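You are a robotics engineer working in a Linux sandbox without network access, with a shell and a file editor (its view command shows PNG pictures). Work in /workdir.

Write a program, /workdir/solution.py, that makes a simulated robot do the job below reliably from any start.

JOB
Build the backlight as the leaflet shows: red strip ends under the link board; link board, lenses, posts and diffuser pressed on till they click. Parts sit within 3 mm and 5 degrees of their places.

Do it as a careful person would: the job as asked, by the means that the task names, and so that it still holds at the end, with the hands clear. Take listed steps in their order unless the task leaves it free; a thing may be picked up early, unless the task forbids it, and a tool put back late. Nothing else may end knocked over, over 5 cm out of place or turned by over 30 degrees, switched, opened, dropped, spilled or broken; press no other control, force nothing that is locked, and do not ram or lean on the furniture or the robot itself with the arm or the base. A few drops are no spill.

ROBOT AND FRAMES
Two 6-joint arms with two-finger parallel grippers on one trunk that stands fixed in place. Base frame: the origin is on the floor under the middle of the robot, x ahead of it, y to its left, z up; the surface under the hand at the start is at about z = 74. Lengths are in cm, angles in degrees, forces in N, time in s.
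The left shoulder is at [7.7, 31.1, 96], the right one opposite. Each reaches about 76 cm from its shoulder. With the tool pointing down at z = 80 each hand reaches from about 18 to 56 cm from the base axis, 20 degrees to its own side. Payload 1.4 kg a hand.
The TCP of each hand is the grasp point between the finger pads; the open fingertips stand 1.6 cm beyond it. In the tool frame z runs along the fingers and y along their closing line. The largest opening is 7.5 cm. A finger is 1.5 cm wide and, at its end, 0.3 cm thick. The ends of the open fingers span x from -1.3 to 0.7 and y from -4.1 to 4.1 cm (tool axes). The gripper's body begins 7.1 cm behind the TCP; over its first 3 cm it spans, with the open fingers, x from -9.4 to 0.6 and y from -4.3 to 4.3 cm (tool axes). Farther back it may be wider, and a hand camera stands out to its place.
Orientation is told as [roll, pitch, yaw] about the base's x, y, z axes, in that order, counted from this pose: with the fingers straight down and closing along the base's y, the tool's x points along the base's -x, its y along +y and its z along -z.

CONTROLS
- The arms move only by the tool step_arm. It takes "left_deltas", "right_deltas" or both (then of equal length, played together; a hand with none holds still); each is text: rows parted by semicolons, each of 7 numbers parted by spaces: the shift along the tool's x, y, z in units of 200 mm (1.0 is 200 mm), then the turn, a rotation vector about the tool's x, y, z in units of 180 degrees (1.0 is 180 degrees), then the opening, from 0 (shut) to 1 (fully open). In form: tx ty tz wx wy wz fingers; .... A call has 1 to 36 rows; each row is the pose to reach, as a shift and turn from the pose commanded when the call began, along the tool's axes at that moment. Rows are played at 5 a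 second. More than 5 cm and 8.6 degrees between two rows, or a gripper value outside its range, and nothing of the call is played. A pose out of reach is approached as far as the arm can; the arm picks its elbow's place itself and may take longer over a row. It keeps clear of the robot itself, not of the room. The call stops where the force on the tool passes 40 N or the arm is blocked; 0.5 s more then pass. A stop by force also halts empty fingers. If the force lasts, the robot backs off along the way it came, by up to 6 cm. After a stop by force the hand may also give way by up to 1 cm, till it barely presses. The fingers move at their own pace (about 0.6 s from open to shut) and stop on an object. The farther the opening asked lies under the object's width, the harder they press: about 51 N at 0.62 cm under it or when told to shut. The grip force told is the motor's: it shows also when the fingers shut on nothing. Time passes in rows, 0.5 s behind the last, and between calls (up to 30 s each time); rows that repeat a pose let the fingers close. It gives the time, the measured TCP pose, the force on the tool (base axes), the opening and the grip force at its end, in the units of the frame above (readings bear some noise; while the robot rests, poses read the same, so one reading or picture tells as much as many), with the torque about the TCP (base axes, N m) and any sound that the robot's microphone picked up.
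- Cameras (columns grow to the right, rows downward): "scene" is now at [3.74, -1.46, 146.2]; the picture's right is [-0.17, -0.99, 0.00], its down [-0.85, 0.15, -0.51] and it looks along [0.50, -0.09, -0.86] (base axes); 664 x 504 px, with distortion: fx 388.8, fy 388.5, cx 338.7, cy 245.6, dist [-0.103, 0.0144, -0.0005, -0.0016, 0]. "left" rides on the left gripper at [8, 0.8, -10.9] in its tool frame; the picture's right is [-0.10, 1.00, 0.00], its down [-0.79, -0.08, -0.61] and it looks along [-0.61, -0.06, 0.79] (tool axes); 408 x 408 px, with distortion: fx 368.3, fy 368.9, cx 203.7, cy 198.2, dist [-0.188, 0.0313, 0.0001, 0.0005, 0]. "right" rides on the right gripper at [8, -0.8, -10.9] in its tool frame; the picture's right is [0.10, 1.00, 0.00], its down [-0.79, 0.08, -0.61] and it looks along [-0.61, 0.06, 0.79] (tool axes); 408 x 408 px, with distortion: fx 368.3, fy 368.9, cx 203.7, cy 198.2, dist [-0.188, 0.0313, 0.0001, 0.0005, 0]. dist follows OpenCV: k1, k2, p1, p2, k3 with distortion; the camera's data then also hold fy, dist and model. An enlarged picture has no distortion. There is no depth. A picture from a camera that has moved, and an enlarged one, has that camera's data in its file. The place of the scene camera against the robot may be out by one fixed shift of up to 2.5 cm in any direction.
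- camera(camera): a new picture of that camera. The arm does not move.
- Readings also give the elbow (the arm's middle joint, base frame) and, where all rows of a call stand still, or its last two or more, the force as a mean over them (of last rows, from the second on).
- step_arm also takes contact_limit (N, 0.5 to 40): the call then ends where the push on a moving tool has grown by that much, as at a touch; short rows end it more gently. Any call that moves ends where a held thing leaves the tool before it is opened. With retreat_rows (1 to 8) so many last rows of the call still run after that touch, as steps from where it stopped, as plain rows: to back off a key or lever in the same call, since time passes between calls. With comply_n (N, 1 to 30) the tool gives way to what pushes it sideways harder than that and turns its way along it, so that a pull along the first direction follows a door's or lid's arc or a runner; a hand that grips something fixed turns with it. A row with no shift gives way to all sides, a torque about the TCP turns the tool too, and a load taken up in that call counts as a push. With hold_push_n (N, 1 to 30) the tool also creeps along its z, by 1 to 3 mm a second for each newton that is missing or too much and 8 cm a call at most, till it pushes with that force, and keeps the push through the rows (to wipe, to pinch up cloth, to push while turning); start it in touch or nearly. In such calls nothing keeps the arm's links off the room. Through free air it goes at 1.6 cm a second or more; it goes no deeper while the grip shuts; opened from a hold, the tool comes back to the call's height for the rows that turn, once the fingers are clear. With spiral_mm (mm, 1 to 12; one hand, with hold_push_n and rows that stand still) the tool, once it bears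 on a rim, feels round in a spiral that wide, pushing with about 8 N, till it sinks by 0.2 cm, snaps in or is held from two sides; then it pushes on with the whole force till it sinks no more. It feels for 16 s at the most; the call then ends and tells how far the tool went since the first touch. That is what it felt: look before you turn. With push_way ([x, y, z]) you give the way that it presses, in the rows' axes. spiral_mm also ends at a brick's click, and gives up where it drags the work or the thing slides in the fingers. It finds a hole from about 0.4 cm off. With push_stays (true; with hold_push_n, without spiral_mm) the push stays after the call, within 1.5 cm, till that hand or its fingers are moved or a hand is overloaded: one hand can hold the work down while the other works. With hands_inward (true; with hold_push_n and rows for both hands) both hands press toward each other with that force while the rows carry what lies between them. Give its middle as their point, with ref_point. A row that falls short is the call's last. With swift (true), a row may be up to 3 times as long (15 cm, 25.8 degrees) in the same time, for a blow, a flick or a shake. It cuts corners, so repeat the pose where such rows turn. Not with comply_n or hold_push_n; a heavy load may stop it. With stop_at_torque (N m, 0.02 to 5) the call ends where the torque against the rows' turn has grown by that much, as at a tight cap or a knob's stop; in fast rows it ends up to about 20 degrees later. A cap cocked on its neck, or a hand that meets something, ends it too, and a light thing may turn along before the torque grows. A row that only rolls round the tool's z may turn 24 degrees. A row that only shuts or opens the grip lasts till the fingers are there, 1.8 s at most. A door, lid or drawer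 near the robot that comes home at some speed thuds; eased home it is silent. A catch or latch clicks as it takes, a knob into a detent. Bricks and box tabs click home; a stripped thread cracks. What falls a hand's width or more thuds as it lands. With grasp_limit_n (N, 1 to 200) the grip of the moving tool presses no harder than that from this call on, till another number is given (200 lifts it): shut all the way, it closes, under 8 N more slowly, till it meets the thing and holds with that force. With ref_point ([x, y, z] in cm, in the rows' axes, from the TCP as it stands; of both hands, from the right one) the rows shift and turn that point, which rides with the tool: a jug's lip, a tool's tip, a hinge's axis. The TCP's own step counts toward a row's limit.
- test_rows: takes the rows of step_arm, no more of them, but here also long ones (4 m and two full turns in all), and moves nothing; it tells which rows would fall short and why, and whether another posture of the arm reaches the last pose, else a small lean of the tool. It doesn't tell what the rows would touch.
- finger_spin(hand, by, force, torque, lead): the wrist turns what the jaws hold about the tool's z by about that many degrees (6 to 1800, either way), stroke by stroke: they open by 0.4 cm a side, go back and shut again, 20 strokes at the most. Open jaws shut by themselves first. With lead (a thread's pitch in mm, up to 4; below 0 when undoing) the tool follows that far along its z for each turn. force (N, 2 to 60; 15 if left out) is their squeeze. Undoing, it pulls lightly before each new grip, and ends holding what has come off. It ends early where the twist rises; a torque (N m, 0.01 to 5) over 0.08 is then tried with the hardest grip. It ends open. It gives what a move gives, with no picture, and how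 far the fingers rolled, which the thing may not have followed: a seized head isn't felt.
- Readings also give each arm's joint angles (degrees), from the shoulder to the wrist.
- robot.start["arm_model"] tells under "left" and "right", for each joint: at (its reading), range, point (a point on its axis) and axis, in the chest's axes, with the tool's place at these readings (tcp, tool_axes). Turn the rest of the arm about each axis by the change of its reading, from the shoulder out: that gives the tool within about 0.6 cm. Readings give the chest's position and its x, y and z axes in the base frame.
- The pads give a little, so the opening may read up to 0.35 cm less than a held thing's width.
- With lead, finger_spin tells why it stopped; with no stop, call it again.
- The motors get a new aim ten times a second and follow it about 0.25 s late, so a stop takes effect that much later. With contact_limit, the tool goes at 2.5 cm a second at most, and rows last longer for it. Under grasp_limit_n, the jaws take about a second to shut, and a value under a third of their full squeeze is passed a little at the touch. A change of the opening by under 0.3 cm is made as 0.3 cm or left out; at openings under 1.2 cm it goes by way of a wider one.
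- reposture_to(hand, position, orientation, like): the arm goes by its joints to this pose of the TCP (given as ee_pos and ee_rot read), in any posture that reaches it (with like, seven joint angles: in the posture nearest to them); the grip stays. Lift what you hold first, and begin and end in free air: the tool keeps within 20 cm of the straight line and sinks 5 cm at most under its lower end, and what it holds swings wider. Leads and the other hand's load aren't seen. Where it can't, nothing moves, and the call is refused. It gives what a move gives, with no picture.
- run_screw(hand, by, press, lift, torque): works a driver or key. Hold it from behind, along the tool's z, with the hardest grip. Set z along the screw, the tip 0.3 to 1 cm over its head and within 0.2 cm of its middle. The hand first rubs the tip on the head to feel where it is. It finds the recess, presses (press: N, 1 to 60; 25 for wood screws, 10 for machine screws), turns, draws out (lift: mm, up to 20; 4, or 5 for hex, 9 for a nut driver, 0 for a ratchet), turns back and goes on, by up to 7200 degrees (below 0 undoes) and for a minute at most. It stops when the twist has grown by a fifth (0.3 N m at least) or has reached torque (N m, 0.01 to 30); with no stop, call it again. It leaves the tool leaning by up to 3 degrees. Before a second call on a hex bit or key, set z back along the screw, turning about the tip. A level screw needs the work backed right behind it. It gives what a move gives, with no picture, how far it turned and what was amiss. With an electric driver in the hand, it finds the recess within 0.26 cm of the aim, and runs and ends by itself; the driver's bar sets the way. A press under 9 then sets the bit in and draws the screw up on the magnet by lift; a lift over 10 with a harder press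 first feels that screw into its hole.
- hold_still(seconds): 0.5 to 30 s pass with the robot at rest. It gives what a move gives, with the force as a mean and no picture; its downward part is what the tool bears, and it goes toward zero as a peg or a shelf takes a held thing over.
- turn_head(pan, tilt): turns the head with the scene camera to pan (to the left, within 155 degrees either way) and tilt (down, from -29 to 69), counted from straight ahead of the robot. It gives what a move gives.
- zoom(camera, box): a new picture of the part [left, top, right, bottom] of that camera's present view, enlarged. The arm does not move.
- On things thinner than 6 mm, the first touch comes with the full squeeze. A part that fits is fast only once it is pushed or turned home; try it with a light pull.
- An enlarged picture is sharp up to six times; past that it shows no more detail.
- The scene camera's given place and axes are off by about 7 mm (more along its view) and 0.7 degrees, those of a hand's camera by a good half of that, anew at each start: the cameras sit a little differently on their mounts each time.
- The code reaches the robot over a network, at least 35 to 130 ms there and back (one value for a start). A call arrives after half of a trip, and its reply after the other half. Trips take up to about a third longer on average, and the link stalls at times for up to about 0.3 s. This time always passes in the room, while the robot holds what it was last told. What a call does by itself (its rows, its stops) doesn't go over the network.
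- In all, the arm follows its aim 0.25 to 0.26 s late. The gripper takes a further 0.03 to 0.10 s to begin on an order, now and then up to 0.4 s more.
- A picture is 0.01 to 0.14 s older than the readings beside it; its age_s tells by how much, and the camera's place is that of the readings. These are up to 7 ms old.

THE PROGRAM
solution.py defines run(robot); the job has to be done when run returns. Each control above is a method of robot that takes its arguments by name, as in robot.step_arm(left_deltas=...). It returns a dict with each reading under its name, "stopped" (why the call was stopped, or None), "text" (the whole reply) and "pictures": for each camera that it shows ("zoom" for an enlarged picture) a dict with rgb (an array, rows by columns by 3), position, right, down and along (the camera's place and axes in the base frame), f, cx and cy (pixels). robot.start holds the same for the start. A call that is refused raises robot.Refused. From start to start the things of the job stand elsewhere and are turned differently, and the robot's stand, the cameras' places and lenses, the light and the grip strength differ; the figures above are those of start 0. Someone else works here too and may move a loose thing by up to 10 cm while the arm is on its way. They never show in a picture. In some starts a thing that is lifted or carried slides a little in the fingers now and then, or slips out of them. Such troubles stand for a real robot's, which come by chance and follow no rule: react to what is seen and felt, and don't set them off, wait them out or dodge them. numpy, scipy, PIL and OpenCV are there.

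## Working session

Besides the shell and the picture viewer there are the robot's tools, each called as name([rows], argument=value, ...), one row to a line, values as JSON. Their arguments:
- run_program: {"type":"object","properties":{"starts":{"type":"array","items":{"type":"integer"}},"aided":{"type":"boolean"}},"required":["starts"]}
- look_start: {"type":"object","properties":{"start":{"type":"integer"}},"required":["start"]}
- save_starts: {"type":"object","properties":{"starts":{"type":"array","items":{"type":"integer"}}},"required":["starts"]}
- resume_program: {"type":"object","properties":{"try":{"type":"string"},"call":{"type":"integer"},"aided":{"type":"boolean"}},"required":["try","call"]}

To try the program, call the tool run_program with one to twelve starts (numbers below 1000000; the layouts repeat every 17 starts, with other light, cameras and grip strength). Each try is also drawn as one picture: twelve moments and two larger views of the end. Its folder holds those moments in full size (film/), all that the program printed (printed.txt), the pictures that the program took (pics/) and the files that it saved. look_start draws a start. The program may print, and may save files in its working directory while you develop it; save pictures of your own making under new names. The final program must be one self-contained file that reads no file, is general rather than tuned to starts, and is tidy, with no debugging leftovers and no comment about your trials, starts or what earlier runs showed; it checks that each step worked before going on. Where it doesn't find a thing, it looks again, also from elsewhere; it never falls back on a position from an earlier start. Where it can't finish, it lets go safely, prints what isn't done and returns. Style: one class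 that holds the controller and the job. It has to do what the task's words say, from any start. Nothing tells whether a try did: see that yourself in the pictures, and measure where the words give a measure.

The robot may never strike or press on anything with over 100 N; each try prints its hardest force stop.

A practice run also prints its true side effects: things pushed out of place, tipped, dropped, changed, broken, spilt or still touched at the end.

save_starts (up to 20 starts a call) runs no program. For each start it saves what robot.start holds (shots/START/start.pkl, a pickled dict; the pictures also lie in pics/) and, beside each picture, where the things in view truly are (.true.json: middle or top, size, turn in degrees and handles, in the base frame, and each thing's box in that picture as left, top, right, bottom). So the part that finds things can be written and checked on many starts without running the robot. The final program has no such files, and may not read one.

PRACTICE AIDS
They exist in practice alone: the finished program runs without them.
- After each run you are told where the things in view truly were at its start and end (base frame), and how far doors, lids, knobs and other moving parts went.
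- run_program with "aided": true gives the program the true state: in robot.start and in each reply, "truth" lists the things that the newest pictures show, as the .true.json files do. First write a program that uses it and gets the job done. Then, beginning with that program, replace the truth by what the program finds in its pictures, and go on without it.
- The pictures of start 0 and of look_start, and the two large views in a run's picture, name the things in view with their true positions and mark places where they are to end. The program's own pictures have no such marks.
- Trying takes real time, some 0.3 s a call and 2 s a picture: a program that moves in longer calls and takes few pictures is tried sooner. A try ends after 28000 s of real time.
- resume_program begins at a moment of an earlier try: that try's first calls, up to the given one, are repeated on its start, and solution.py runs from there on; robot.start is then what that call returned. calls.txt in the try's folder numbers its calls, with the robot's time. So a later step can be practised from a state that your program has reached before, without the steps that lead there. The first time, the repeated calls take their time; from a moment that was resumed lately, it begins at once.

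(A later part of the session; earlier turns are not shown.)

run_program(starts=[131,132,133,134,135,136,137,138,139,140,141,142], aided=false)

```text
start 131: the program ran to its end; ended at 1025 s after 754 calls; force stops 0; side effects: none; picture: runs/038_start131/film.png
truly, at the start (base frame, cm): backlight pan middle [45.2, -0.9, 75.6], turned -96.0 degrees; light strip middle [31.6, 30.1, 75.6], turned -80.0 degrees; light strip middle [41.9, 33.5, 74.8], turned -115.0 degrees; link board middle [61.4, 16.3, 74.9], turned 43.0 degrees; frosted lens middle [37.5, 16.3, 74.5], turned -52.0 degrees; frosted lens middle [67.4, 30.3, 74.5], turned -34.0 degrees; frosted lens middle [42.7, 49.0, 74.5], turned 154.0 degrees; frosted lens middle [29.9, 7.6, 74.5], turned -68.0 degrees; frosted lens middle [74.1, 23.6, 74.5], turned 110.0 degrees; frosted lens middle [74.4, 38.8, 74.5], turned -151.0 degrees; frosted lens middle [58.6, 8.8, 74.5], turned -26.0 degrees; frosted lens middle [57.0, 53.6, 74.5], turned -9.0 degrees; support post middle [56.5, 24.4, 75.2], turned -82.0 degrees; support post middle [54.9, 43.6, 75.2], turned 23.0 degrees; support post middle [53.1, 27.2, 75.2], turned 12.0 degrees; framed diffuser middle [46.0, -37.8, 75.0], turned 170.0 degrees
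truly, at the end (base frame, cm): backlight pan middle [45.1, -0.9, 75.6], turned -95.0 degrees; light strip middle [49.3, -1.3, 75.4], turned -96.0 degrees; light strip middle [40.9, -0.6, 75.4], turned -96.0 degrees; frosted lens middle [48.9, -5.7, 75.8], turned -87.0 degrees; frosted lens middle [41.0, 0.2, 75.8], turned -69.0 degrees; frosted lens middle [49.4, -0.5, 75.8], turned -58.0 degrees; frosted lens middle [40.0, -10.1, 75.8], turned 157.0 degrees; frosted lens middle [41.5, 5.4, 75.8], turned -75.0 degrees; support post middle [44.3, -9.5, 75.8], turned -33.0 degrees; support post middle [45.6, 4.1, 75.8], turned 57.0 degrees; support post middle [44.9, -2.7, 75.8], turned 92.0 degrees; framed diffuser middle [45.1, -0.9, 77.4], turned -95.0 degrees; strip rest middle [34.0, 30.6, 74.6], turned -81.0 degrees; parts board middle [51.7, 31.1, 74.3], turned -89.0 degrees
 198 s  the board came down beside its place
 226 s  the board came down beside its place
 410 s  the lens came down beside its place
1025 s  the backlight is built

start 132: the program ran to its end; ended at 1081 s after 703 calls; force stops 0; side effects: none; picture: runs/038_start132/film.png
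truly, at the start (base frame, cm): backlight pan middle [44.7, -22.2, 75.6], turned 94.0 degrees; light strip middle [31.2, 4.9, 75.6], turned -89.0 degrees; light strip middle [36.6, 5.0, 75.6], turned -89.0 degrees; link board middle [46.3, 5.2, 75.1], turned -25.0 degrees; frosted lens middle [52.0, 9.1, 75.1], turned 66.0 degrees; frosted lens middle [62.5, 19.1, 74.5], turned -171.0 degrees; frosted lens middle [53.1, -4.9, 74.5], turned -93.0 degrees; frosted lens middle [31.1, -12.3, 74.5], turned -144.0 degrees; frosted lens middle [67.6, 20.7, 74.5], turned 26.0 degrees; frosted lens middle [42.2, 16.7, 74.5], turned 60.0 degrees; frosted lens middle [56.8, 22.3, 75.1], turned 49.0 degrees; frosted lens middle [61.0, -12.4, 74.5], turned 179.0 degrees; support post middle [64.6, -6.2, 74.6], turned 160.0 degrees; support post middle [67.9, 0.5, 74.6], turned -89.0 degrees; support post middle [41.7, 23.5, 74.6], turned -23.0 degrees; framed diffuser middle [48.8, -57.2, 75.0], turned 1.0 degrees
truly, at the end (base frame, cm): backlight pan middle [44.7, -22.2, 75.6], turned 94.0 degrees; support post middle [44.0, -13.6, 75.8], turned 138.0 degrees; framed diffuser middle [44.7, -22.2, 77.4], turned 94.0 degrees
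 491 s  the left arm stopped: stopped in row 4 (left hand): the held thing left the tool; the commanded pose is now the measured one
 598 s  the post does not lie as it did
1081 s  the backlight is built

start 133: the program ran to its end; ended at 480 s after 276 calls; force stops 1, the hardest at 40 N; side effects: bl cover on the floor; bay blue spare0 was pushed out of place; picture: runs/038_start133/film.png
truly, at the start (base frame, cm): backlight pan middle [42.2, -15.2, 75.6], turned 21.0 degrees; light strip middle [30.2, 27.8, 75.1], turned -55.0 degrees; light strip middle [43.7, 47.7, 74.4], turned 152.0 degrees; link board middle [47.3, 10.7, 74.9], turned 38.0 degrees; frosted lens middle [53.7, 33.9, 75.1], turned 165.0 degrees; frosted lens middle [54.5, 1.5, 74.5], turned 43.0 degrees; frosted lens middle [26.9, 2.1, 74.5], turned -39.0 degrees; frosted lens middle [57.9, 30.7, 74.5], turned 67.0 degrees; frosted lens middle [47.2, 32.6, 75.1], turned 44.0 degrees; frosted lens middle [71.9, 23.2, 74.5], turned 36.0 degrees; frosted lens middle [53.8, 17.9, 75.1], turned 63.0 degrees; frosted lens middle [48.5, 25.4, 75.1], turned 27.0 degrees; support post middle [34.1, 11.9, 74.6], turned -76.0 degrees; support post middle [55.6, 11.3, 74.6], turned 8.0 degrees; support post middle [40.7, 33.4, 75.2], turned -84.0 degrees; framed diffuser middle [46.8, -44.9, 75.0], turned -148.0 degrees
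truly, at the end (base frame, cm): backlight pan middle [51.3, -53.0, 75.6], turned -28.0 degrees; light strip middle [49.4, -56.7, 75.4], turned -29.0 degrees; light strip middle [53.4, -49.3, 75.4], turned -29.0 degrees; link board middle [41.8, -47.8, 76.3], turned -28.0 degrees; frosted lens middle [54.0, 38.2, 75.1], turned 156.0 degrees; frosted lens middle [33.2, 15.7, 74.5], turned 44.0 degrees; frosted lens middle [26.6, 2.5, 74.5], turned -39.0 degrees; frosted lens middle [57.9, 30.7, 74.5], turned 67.0 degrees; frosted lens middle [47.5, 38.0, 75.1], turned 34.0 degrees; frosted lens middle [64.9, 30.1, 74.5], turned -149.0 degrees; frosted lens middle [52.0, 22.3, 75.1], turned 55.0 degrees; frosted lens middle [47.6, 30.8, 75.1], turned 18.0 degrees; support post middle [29.7, 15.0, 74.6], turned -53.0 degrees; support post middle [51.2, 17.5, 74.6], turned 129.0 degrees; support post middle [39.6, 41.7, 74.6], turned -178.0 degrees; framed diffuser middle [9.0, -94.5, 1.0], turned -90.0 degrees
 217 s  the left arm stopped: stopped in row 6 (left hand): the arm was blocked; the commanded pose is now the measured one
 220 s  a pose is out of the left arm's reach
 240 s  the board does not lie as it did
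 283 s  the board does not come down on the table
 296 s  the right arm does not follow its aim
 313 s  the pan is not where it was
 336 s  the right arm stopped: stopped in row 5 (right hand): the force on the tool passed its limit at 40 N (the readings are from after the stop); the commanded pose is now the measured one
 343 s  the right arm does not follow its aim
 350 s  the right arm does not follow its aim
 359 s  the right arm does not follow its aim
 377 s  the pan is not where it was
 386 s  the right arm does not follow its aim
 408 s  the board does not come down on the table
 414 s  the right arm does not follow its aim
 430 s  the board does not come down on the table
 444 s  the right arm does not follow its aim
 460 s  the right arm does not follow its aim
 461 s  gave up on a board
 470 s  a pose is out of the right arm's reach
 480 s  not done: board, lens, lens, lens, lens, lens, lens, lens, lens, post, post, post, diffuser, the diffuser's click

start 134: the program ran to its end; ended at 865 s after 611 calls; force stops 0; side effects: none; picture: runs/038_start134/film.png
truly, at the start (base frame, cm): backlight pan middle [42.4, -26.4, 75.6], turned -159.0 degrees; light strip middle [30.7, 12.0, 75.6], turned -84.0 degrees; light strip middle [36.0, 12.6, 75.6], turned -84.0 degrees; link board middle [60.7, 26.1, 74.9], turned 167.0 degrees; frosted lens middle [42.2, 17.5, 74.5], turned 80.0 degrees; frosted lens middle [51.6, -5.8, 74.5], turned -83.0 degrees; frosted lens middle [60.5, -16.4, 74.5], turned 86.0 degrees; frosted lens middle [46.0, -8.2, 74.5], turned 116.0 degrees; frosted lens middle [55.8, 23.2, 75.1], turned -170.0 degrees; frosted lens middle [54.2, 6.3, 75.1], turned -66.0 degrees; frosted lens middle [56.1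, -5.3, 74.5], turned 27.0 degrees; frosted lens middle [31.7, -6.7, 74.5], turned -66.0 degrees; support post middle [44.6, 30.0, 74.6], turned 155.0 degrees; support post middle [65.1, 11.0, 74.6], turned -52.0 degrees; support post middle [36.4, -9.1, 74.6], turned -67.0 degrees; framed diffuser middle [64.7, -57.6, 75.0], turned -47.0 degrees
truly, at the end (base frame, cm): backlight pan middle [42.4, -33.7, 75.6], turned -161.0 degrees; light strip middle [41.1, -29.8, 75.4], turned -161.0 degrees; support post middle [34.3, -36.6, 75.8], turned 11.0 degrees; framed diffuser middle [42.4, -33.7, 77.4], turned -161.0 degrees; strip rest middle [33.3, 12.3, 74.6], turned -84.0 degrees
 282 s  the right arm stopped: stopped in row 4 (right hand): the held thing left the tool; the commanded pose is now the measured one
 865 s  the backlight is built

start 135: the program ran to its end; ended at 1294 s after 837 calls; force stops 0; side effects: none; picture: runs/038_start135/film.png
truly, at the start (base frame, cm): backlight pan middle [30.7, -21.2, 75.6], turned 158.0 degrees; light strip middle [23.0, 15.8, 75.6], turned -91.0 degrees; link board middle [28.3, 10.3, 74.5], turned -5.0 degrees; frosted lens middle [54.2, 33.8, 74.5], turned -91.0 degrees; frosted lens middle [54.7, 18.4, 74.5], turned -149.0 degrees; frosted lens middle [49.3, 18.4, 74.5], turned -145.0 degrees; frosted lens middle [39.5, 21.4, 75.1], turned -20.0 degrees; frosted lens middle [46.6, -1.2, 74.5], turned -132.0 degrees; frosted lens middle [26.0, 38.3, 74.5], turned -64.0 degrees; frosted lens middle [60.0, 17.9, 74.5], turned -35.0 degrees; frosted lens middle [23.9, 1.7, 74.5], turned 176.0 degrees; support post middle [34.7, 4.9, 75.2], turned 40.0 degrees; support post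 middle [54.3, 5.3, 74.6], turned 127.0 degrees; support post middle [46.4, 32.6, 74.6], turned 71.0 degrees; framed diffuser middle [31.0, -57.1, 75.0], turned -126.0 degrees; parts board middle [37.5, 16.0, 74.3], turned -90.0 degrees
truly, at the end (base frame, cm): backlight pan middle [30.6, -21.0, 75.6], turned 158.0 degrees; light strip middle [32.1, -17.1, 75.4], turned 159.0 degrees; light strip middle [29.0, -25.0, 75.4], turned 158.0 degrees; link board middle [40.6, -25.0, 76.3], turned -22.0 degrees; frosted lens middle [23.1, -13.7, 75.8], turned 26.0 degrees; frosted lens middle [24.9, -23.3, 75.8], turned -11.0 degrees; frosted lens middle [34.6, -27.2, 75.8], turned -169.0 degrees; frosted lens middle [28.0, -15.5, 75.8], turned 82.0 degrees; frosted lens middle [32.8, -17.4, 75.8], turned -102.0 degrees; frosted lens middle [29.7, -25.3, 75.8], turned 169.0 degrees; support post middle [28.9, -20.4, 75.8], turned 63.0 degrees; support post middle [22.6, -17.9, 75.8], turned -5.0 degrees; support post middle [35.2, -22.9, 75.8], turned -14.0 degrees; framed diffuser middle [30.6, -21.0, 77.4], turned -22.0 degrees; strip rest middle [20.2, 15.8, 74.6], turned -90.0 degrees; parts board middle [37.4, 16.2, 74.3], turned -90.0 degrees
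 319 s  the left arm stopped: stopped in row 6 (left hand): the held thing left the tool; the commanded pose is now the measured one
 439 s  the left arm stopped: stopped in row 12 (left hand): the held thing left the tool; the commanded pose is now the measured one
 794 s  the lens does not lie as it did
 948 s  the right arm stopped: stopped in row 9 (right hand): the held thing left the tool; the commanded pose is now the measured one
1294 s  the backlight is built

start 136: the program ran to its end; ended at 1105 s after 703 calls; force stops 0; side effects: none; picture: runs/038_start136/film.png
truly, at the start (base frame, cm): backlight pan middle [42.7, -17.6, 75.6], turned -15.0 degrees; light strip middle [32.3, 11.0, 75.6], turned -90.0 degrees; light strip middle [37.7, 11.0, 75.6], turned -90.0 degrees; link board middle [70.8, 15.1, 74.5], turned 36.0 degrees; frosted lens middle [57.1, 23.9, 75.0], turned 65.0 degrees; frosted lens middle [37.7, 31.3, 74.5], turned -84.0 degrees; frosted lens middle [44.7, 30.5, 74.5], turned -111.0 degrees; frosted lens middle [33.2, -3.1, 74.5], turned 101.0 degrees; frosted lens middle [50.4, 14.7, 75.1], turned -47.0 degrees; frosted lens middle [65.1, 3.8, 74.5], turned -104.0 degrees; frosted lens middle [43.8, 14.0, 74.5], turned 173.0 degrees; frosted lens middle [61.7, -8.0, 74.5], turned 40.0 degrees; support post middle [36.4, 27.5, 74.6], turned -21.0 degrees; support post middle [50.2, 27.4, 74.6], turned -57.0 degrees; support post middle [43.4, 8.8, 74.6], turned 104.0 degrees; framed diffuser middle [43.4, -49.9, 75.0], turned -121.0 degrees
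truly, at the end (base frame, cm): backlight pan middle [42.6, -17.5, 75.6], turned -15.0 degrees; support post middle [50.8, -19.8, 75.8], turned -6.0 degrees; framed diffuser middle [42.6, -17.5, 77.4], turned 165.0 degrees; strip rest middle [35.0, 11.0, 74.6], turned -90.0 degrees
1104 s  the backlight is built

start 137: the program ran to its end; ended at 817 s after 583 calls; force stops 0; side effects: none; picture: runs/038_start137/film.png
truly, at the start (base frame, cm): backlight pan middle [45.2, -3.9, 75.6], turned -17.0 degrees; light strip middle [26.1, 5.5, 75.0], turned -85.0 degrees; light strip middle [21.7, 22.2, 74.4], turned -91.0 degrees; link board middle [38.6, 20.2, 74.8], turned -178.0 degrees; frosted lens middle [39.7, 45.3, 74.5], turned -127.0 degrees; frosted lens middle [58.2, 42.4, 74.5], turned -2.0 degrees; frosted lens middle [45.2, 11.1, 74.5], turned -94.0 degrees; frosted lens middle [37.1, 11.7, 74.5], turned 3.0 degrees; frosted lens middle [58.8, 12.5, 74.5], turned 85.0 degrees; frosted lens middle [65.1, 31.2, 74.5], turned 143.0 degrees; frosted lens middle [66.2, 26.7, 74.5], turned 110.0 degrees; frosted lens middle [32.3, 12.0, 74.5], turned -155.0 degrees; support post middle [61.5, 26.3, 74.6], turned 52.0 degrees; support post middle [37.5, 27.3, 74.6], turned -104.0 degrees; support post middle [60.3, 18.3, 74.6], turned 42.0 degrees; framed diffuser middle [50.0, -42.8, 75.0], turned 93.0 degrees
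truly, at the end (base frame, cm): backlight pan middle [45.1, -3.8, 75.6], turned -17.0 degrees; light strip middle [46.3, 0.2, 75.4], turned -17.0 degrees; link board middle [34.8, -0.6, 76.3], turned -18.0 degrees; frosted lens middle [45.5, 0.4, 75.8], turned 170.0 degrees; frosted lens middle [40.6, 2.0, 75.8], turned -158.0 degrees; support post middle [53.3, -6.4, 75.8], turned -24.0 degrees; support post middle [40.3, -2.3, 75.8], turned 122.0 degrees; framed diffuser middle [45.1, -3.8, 77.4], turned 163.0 degrees; strip rest middle [30.0, 26.0, 74.6], turned -90.0 degrees; parts board middle [47.5, 26.0, 74.3], turned -90.0 degrees
 816 s  the backlight is built

start 138: the program ran to its end; ended at 987 s after 666 calls; force stops 0; side effects: none; picture: runs/038_start138/film.png
truly, at the start (base frame, cm): backlight pan middle [42.7, -14.2, 75.6], turned -95.0 degrees; light strip middle [25.1, -6.6, 74.4], turned 103.0 degrees; light strip middle [29.1, 30.5, 75.6], turned -81.0 degrees; link board middle [70.6, 16.6, 74.5], turned 96.0 degrees; frosted lens middle [54.6, 12.8, 75.1], turned -127.0 degrees; frosted lens middle [21.1, 15.7, 74.5], turned -80.0 degrees; frosted lens middle [53.6, 3.3, 74.5], turned 176.0 degrees; frosted lens middle [60.4, 17.8, 74.5], turned 51.0 degrees; frosted lens middle [37.5, 15.8, 74.5], turned 113.0 degrees; frosted lens middle [49.9, 3.7, 74.5], turned -6.0 degrees; frosted lens middle [67.1, 24.4, 74.5], turned -153.0 degrees; frosted lens middle [65.5, 36.7, 74.5], turned 152.0 degrees; support post middle [31.9, 6.1, 74.6], turned -52.0 degrees; support post middle [35.7, 40.9, 74.6], turned 113.0 degrees; support post middle [52.6, 39.4, 74.6], turned -73.0 degrees; framed diffuser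 middle [45.6, -53.3, 75.0], turned 152.0 degrees
truly, at the end (base frame, cm): backlight pan middle [42.5, -14.3, 75.6], turned -95.0 degrees; light strip middle [46.7, -14.7, 75.4], turned -95.0 degrees; light strip middle [38.3, -14.0, 75.4], turned -95.0 degrees; link board middle [43.4, -3.6, 76.3], turned -95.0 degrees; frosted lens middle [38.8, -8.0, 75.8], turned -147.0 degrees; frosted lens middle [46.3, -19.1, 75.8], turned -56.0 degrees; frosted lens middle [45.9, -24.3, 75.8], turned 125.0 degrees; frosted lens middle [38.4, -13.2, 75.8], turned 0.0 degrees; frosted lens middle [47.2, -8.8, 75.8], turned -28.0 degrees; support post middle [43.0, -9.4, 75.8], turned 21.0 degrees; support post middle [41.8, -22.9, 75.8], turned 94.0 degrees; support post middle [42.4, -16.1, 75.8], turned 18.0 degrees; framed diffuser middle [42.5, -14.3, 77.4], turned -95.0 degrees; strip rest middle [30.0, 21.0, 74.6], turned -90.0 degrees; parts board middle [47.5, 21.0, 74.3], turned -90.0 degrees
 125 s  the strip does not lie as it did
 474 s  the lens came down beside its place
 987 s  the backlight is built

start 139: the program ran to its end; ended at 965 s after 635 calls; force stops 0; side effects: none; picture: runs/038_start139/film.png
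truly, at the start (base frame, cm): backlight pan middle [41.6, -15.7, 75.6], turned -122.0 degrees; light strip middle [20.8, 13.4, 75.1], turned 87.0 degrees; light strip middle [27.7, 16.0, 75.6], turned -90.0 degrees; link board middle [21.3, -13.4, 74.5], turned -23.0 degrees; frosted lens middle [49.6, 5.9, 75.1], turned -19.0 degrees; frosted lens middle [41.3, 33.8, 74.5], turned -28.0 degrees; frosted lens middle [45.3, 12.1, 75.1], turned 62.0 degrees; frosted lens middle [61.1, 15.6, 74.5], turned 55.0 degrees; frosted lens middle [43.8, 19.0, 75.1], turned -133.0 degrees; frosted lens middle [33.6, 32.4, 74.5], turned 12.0 degrees; frosted lens middle [54.6, 18.9, 74.5], turned 58.0 degrees; frosted lens middle [58.2, 28.7, 74.5], turned -80.0 degrees; support post middle [41.5, 11.4, 75.2], turned 162.0 degrees; support post middle [51.7, 31.2, 74.6], turned 175.0 degrees; support post middle [60.3, 23.4, 74.6], turned 170.0 degrees; framed diffuser middle [39.7, -54.3, 75.0], turned 102.0 degrees
truly, at the end (base frame, cm): backlight pan middle [41.4, -15.8, 75.6], turned -122.0 degrees; light strip middle [37.9, -13.6, 75.4], turned -122.0 degrees; light strip middle [44.9, -18.1, 75.4], turned -122.0 degrees; frosted lens middle [32.8, -21.7, 75.8], turned 8.0 degrees; frosted lens middle [41.1, -8.5, 75.8], turned -166.0 degrees; frosted lens middle [39.8, -26.3, 75.8], turned -81.0 degrees; frosted lens middle [35.5, -17.3, 75.8], turned -4.0 degrees; frosted lens middle [38.3, -12.9, 75.8], turned -142.0 degrees; support post middle [40.4, -17.4, 75.8], turned 71.0 degrees; support post middle [36.8, -23.1, 75.8], turned -19.0 degrees; framed diffuser middle [41.4, -15.8, 77.4], turned -122.0 degrees; strip rest middle [25.0, 16.0, 74.6], turned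 -90.0 degrees; parts board middle [42.5, 16.0, 74.3], turned -90.0 degrees
 965 s  the backlight is built

start 140: the program ran to its end; ended at 1107 s after 382 calls; force stops 0; side effects: none; picture: runs/038_start140/film.png
truly, at the start (base frame, cm): backlight pan middle [41.1, -9.6, 75.6], turned 92.0 degrees; light strip middle [34.6, 35.7, 75.6], turned -87.0 degrees; light strip middle [42.4, 25.2, 74.4], turned 95.0 degrees; link board middle [60.2, 2.5, 74.5], turned 88.0 degrees; frosted lens middle [55.7, 41.3, 74.5], turned 27.0 degrees; frosted lens middle [47.3, 45.3, 74.5], turned -82.0 degrees; frosted lens middle [54.6, 7.8, 74.5], turned 43.0 degrees; frosted lens middle [39.9, 8.7, 74.5], turned -152.0 degrees; frosted lens middle [64.6, 9.1, 74.5], turned -121.0 degrees; frosted lens middle [47.0, 17.5, 75.1], turned 179.0 degrees; frosted lens middle [30.5, 12.5, 74.5], turned 120.0 degrees; frosted lens middle [45.6, 9.8, 74.5], turned 164.0 degrees; support post middle [54.6, 31.1, 75.2], turned 6.0 degrees; support post middle [29.5, 7.5, 74.6], turned 137.0 degrees; support post middle [69.4, 33.3, 74.6], turned -94.0 degrees; framed diffuser middle [50.6, -38.0, 75.0], turned -8.0 degrees
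truly, at the end (base frame, cm): backlight pan middle [41.0, -9.6, 75.6], turned 92.0 degrees; light strip middle [54.3, 17.1, 74.8], turned -72.0 degrees; light strip middle [36.8, -9.8, 75.4], turned 92.0 degrees; link board middle [60.2, 2.5, 74.5], turned 88.0 degrees; frosted lens middle [55.7, 41.3, 74.5], turned 27.0 degrees; frosted lens middle [47.3, 45.3, 74.5], turned -82.0 degrees; frosted lens middle [62.0, 5.9, 74.5], turned -7.0 degrees; frosted lens middle [39.9, 8.7, 74.5], turned -152.0 degrees; frosted lens middle [64.6, 9.1, 74.5], turned -121.0 degrees; frosted lens middle [56.6, 24.6, 75.1], turned 178.0 degrees; frosted lens middle [30.5, 12.5, 74.5], turned 120.0 degrees; frosted lens middle [45.6, 9.8, 74.5], turned 164.0 degrees; support post middle [54.6, 31.0, 75.2], turned -84.0 degrees; support post middle [29.5, 7.5, 74.6], turned 137.0 degrees; support post middle [69.4, 33.3, 74.6], turned -94.0 degrees; framed diffuser middle [50.6, -38.0, 75.0], turned -8.0 degrees
  89 s  the left arm stopped: stopped in row 9 (left hand): the held thing left the tool; the commanded pose is now the measured one
 121 s  something keeps the fingers from the strip
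 135 s  something keeps the fingers from the strip
 510 s  no strip can be reached
 794 s  no strip can be reached
1094 s  no strip can be reached
1098 s  gave up on a strip
1107 s  not done: strip, board, lens, lens, lens, lens, lens, lens, lens, lens, post, post, post, diffuser, the diffuser's click

start 141: the program ran to its end; ended at 902 s after 631 calls; force stops 0; side effects: none; picture: runs/038_start141/film.png
truly, at the start (base frame, cm): backlight pan middle [38.2, -7.8, 75.6], turned -91.0 degrees; light strip middle [19.6, 19.0, 75.6], turned -89.0 degrees; light strip middle [25.0, 19.1, 75.6], turned -89.0 degrees; link board middle [51.0, 17.7, 75.0], turned 80.0 degrees; frosted lens middle [53.0, 23.6, 74.5], turned -76.0 degrees; frosted lens middle [25.5, 1.6, 74.5], turned -151.0 degrees; frosted lens middle [54.7, -5.1, 74.5], turned -29.0 degrees; frosted lens middle [24.3, -9.3, 74.5], turned 10.0 degrees; frosted lens middle [49.8, 1.3, 74.5], turned 169.0 degrees; frosted lens middle [32.0, 25.7, 74.5], turned -161.0 degrees; frosted lens middle [32.0, 12.8, 74.5], turned 8.0 degrees; support post middle [30.0, 34.8, 74.6], turned 22.0 degrees; support post middle [36.1, 6.5, 74.6], turned -88.0 degrees; support post middle [46.3, 39.3, 74.6], turned 77.0 degrees; framed diffuser middle [37.6, -40.7, 75.0], turned -177.0 degrees; strip rest middle [22.3, 19.1, 74.6], turned -89.0 degrees
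truly, at the end (base frame, cm): backlight pan middle [38.1, -7.9, 75.6], turned -91.0 degrees; light strip middle [33.9, -7.8, 75.4], turned -91.0 degrees; light strip middle [42.3, -8.0, 75.4], turned -91.0 degrees; link board middle [38.3, 2.9, 76.3], turned 89.0 degrees; frosted lens middle [34.1, -1.8, 75.8], turned 153.0 degrees; support post middle [38.1, -9.7, 75.8], turned 15.0 degrees; support post middle [38.0, -16.5, 75.8], turned 135.0 degrees; support post middle [38.2, -2.9, 75.8], turned -6.0 degrees; framed diffuser middle [38.1, -7.9, 77.4], turned -91.0 degrees; strip rest middle [22.3, 19.1, 74.6], turned -89.0 degrees; parts board middle [42.5, 21.0, 74.3], turned -90.0 degrees
 196 s  the left arm stopped: stopped in row 7 (left hand): the arm was blocked (hand on something outside); the commanded pose is now the measured one
 197 s  the board did not click
 902 s  the backlight is built

start 142: the program ran to its end; ended at 1000 s after 640 calls; force stops 0; side effects: none; picture: runs/038_start142/film.png
truly, at the start (base frame, cm): backlight pan middle [30.5, -11.7, 75.6], turned 83.0 degrees; light strip middle [21.4, 28.3, 75.6], turned -79.0 degrees; light strip middle [27.4, 17.9, 75.6], turned -93.0 degrees; link board middle [47.1, -5.9, 74.5], turned -21.0 degrees; frosted lens middle [46.3, 6.4, 74.5], turned 166.0 degrees; frosted lens middle [34.0, 34.5, 74.5], turned -87.0 degrees; frosted lens middle [44.2, 37.4, 74.5], turned 128.0 degrees; frosted lens middle [55.5, 35.5, 74.5], turned -146.0 degrees; frosted lens middle [49.8, 31.9, 75.1], turned 12.0 degrees; frosted lens middle [37.7, 40.9, 74.5], turned -165.0 degrees; frosted lens middle [60.3, 28.1, 74.5], turned -130.0 degrees; frosted lens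 middle [33.5, 27.8, 74.5], turned 80.0 degrees; support post middle [32.9, 12.8, 74.6], turned 82.0 degrees; support post middle [43.7, 26.8, 75.2], turned -156.0 degrees; support post middle [40.0, 30.9, 75.2], turned -106.0 degrees; framed diffuser middle [48.8, -46.9, 75.0], turned 61.0 degrees
truly, at the end (base frame, cm): backlight pan middle [30.4, -11.6, 75.6], turned 83.0 degrees; light strip middle [34.6, -12.1, 75.4], turned 83.0 degrees; link board middle [29.2, -22.3, 76.3], turned -97.0 degrees; frosted lens middle [34.5, -12.9, 75.8], turned 62.0 degrees; frosted lens middle [33.9, -18.0, 75.8], turned 147.0 degrees; support post middle [30.6, -9.8, 75.8], turned 110.0 degrees; support post middle [31.4, -3.0, 75.8], turned 142.0 degrees; framed diffuser middle [30.4, -11.6, 77.4], turned 84.0 degrees; strip rest middle [24.7, 18.1, 74.6], turned -93.0 degrees; parts board middle [42.2, 21.2, 74.3], turned -91.0 degrees
 110 s  the strip does not lie as it did
 626 s  the lens does not lie as it did
 759 s  the post does not lie as it did
1000 s  the backlight is built
```

```bash
cd /workdir; ls; ls runs | tail -20; wc -l src/*; md5sum solution.py; cat runs/038_start133/printed.txt | head -100
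```

```text
__pycache__
dev
dev.txt
pics
runs
shots
solution.py
src
start0
034_start126
034_start127
034_start128
034_start129
034_start130
035_start124
036_start124
037_start121
038_start131
038_start132
038_start133
038_start134
038_start135
038_start136
038_start137
038_start138
038_start139
038_start140
038_start141
038_start142
   503 src/p1_geom.py
   376 src/p2_models.py
   448 src/p3_base.py
   285 src/p4_find.py
   170 src/p5_plan.py
   284 src/p6_handle.py
   145 src/p7_job.py
  2211 total
e221b1ab333d03bd78cf6c1aa2f2f419  solution.py
 217 s  the left arm stopped: stopped in row 6 (left hand): the arm was blocked; the commanded pose is now the measured one
 220 s  a pose is out of the left arm's reach
 240 s  the board does not lie as it did
 283 s  the board does not come down on the table
 296 s  the right arm does not follow its aim
 313 s  the pan is not where it was
 336 s  the right arm stopped: stopped in row 5 (right hand): the force on the tool passed its limit at 40 N (the readings are from after the stop); the commanded pose is now the measured one
 343 s  the right arm does not follow its aim
 350 s  the right arm does not follow its aim
 359 s  the right arm does not follow its aim
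 377 s  the pan is not where it was
 386 s  the right arm does not follow its aim
 408 s  the board does not come down on the table
 414 s  the right arm does not follow its aim
 430 s  the board does not come down on the table
 444 s  the right arm does not follow its aim
 460 s  the right arm does not follow its aim
 461 s  gave up on a board
 470 s  a pose is out of the right arm's reach
 480 s  not done: board, lens, lens, lens, lens, lens, lens, lens, lens, post, post, post, diffuser, the diffuser's click
```

```bash
cd /workdir; cat runs/038_start140/printed.txt | head -60; ls runs/038_start133 runs/038_start133/film; cat dev/cv.py
```

```text
  89 s  the left arm stopped: stopped in row 9 (left hand): the held thing left the tool; the commanded pose is now the measured one
 121 s  something keeps the fingers from the strip
 135 s  something keeps the fingers from the strip
 510 s  no strip can be reached
 794 s  no strip can be reached
1094 s  no strip can be reached
1098 s  gave up on a strip
1107 s  not done: strip, board, lens, lens, lens, lens, lens, lens, lens, lens, post, post, post, diffuser, the diffuser's click
runs/038_start133:
calls.txt
film
film.png
pics
printed.txt
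solution.py

runs/038_start133/film:
00_0s.png
01_45s.png
02_76s.png
03_96s.png
04_123s.png
05_147s.png
06_185s.png
07_217s.png
08_277s.png
09_335s.png
10_422s.png
11_480s.png
import cv2,numpy as np,glob,json,re,sys
d,t0,t1,size,cols=sys.argv[1],float(sys.argv[2]),float(sys.argv[3]),int(sys.argv[4]),int(sys.argv[5]);only=sys.argv[6:] 
pc=[c for c in (l.split() for l in open(d+'/calls.txt')) if c[3] in('zoom','camera')]
fs=[f for f in sorted(glob.glob(d+'/pics/*.png'),key=lambda f:int(re.findall(r'(\d+)_',f.split('/')[-1])[0])) if '/000_' not in f]
ims=[]
for f,c in zip(fs,pc):
    if t0<=float(c[1])<=t1:
        j=json.load(open(f[:-3]+'json'));scene=j['position'][2]>130
        if only and (only[0]=='hand')==scene: continue
        im=cv2.resize(cv2.imread(f),(size,size),interpolation=cv2.INTER_CUBIC);cv2.putText(im,c[1]+' '+f.split('/')[-1][:-4],(5,22),0,.6,(0,255,255),2);ims.append(im)
while len(ims)%cols: ims.append(ims[0]*0)
cv2.imwrite('/tmp/a.png',np.vstack([np.hstack(ims[i:i+cols]) for i in range(0,len(ims),cols)]));print(len(ims))
```

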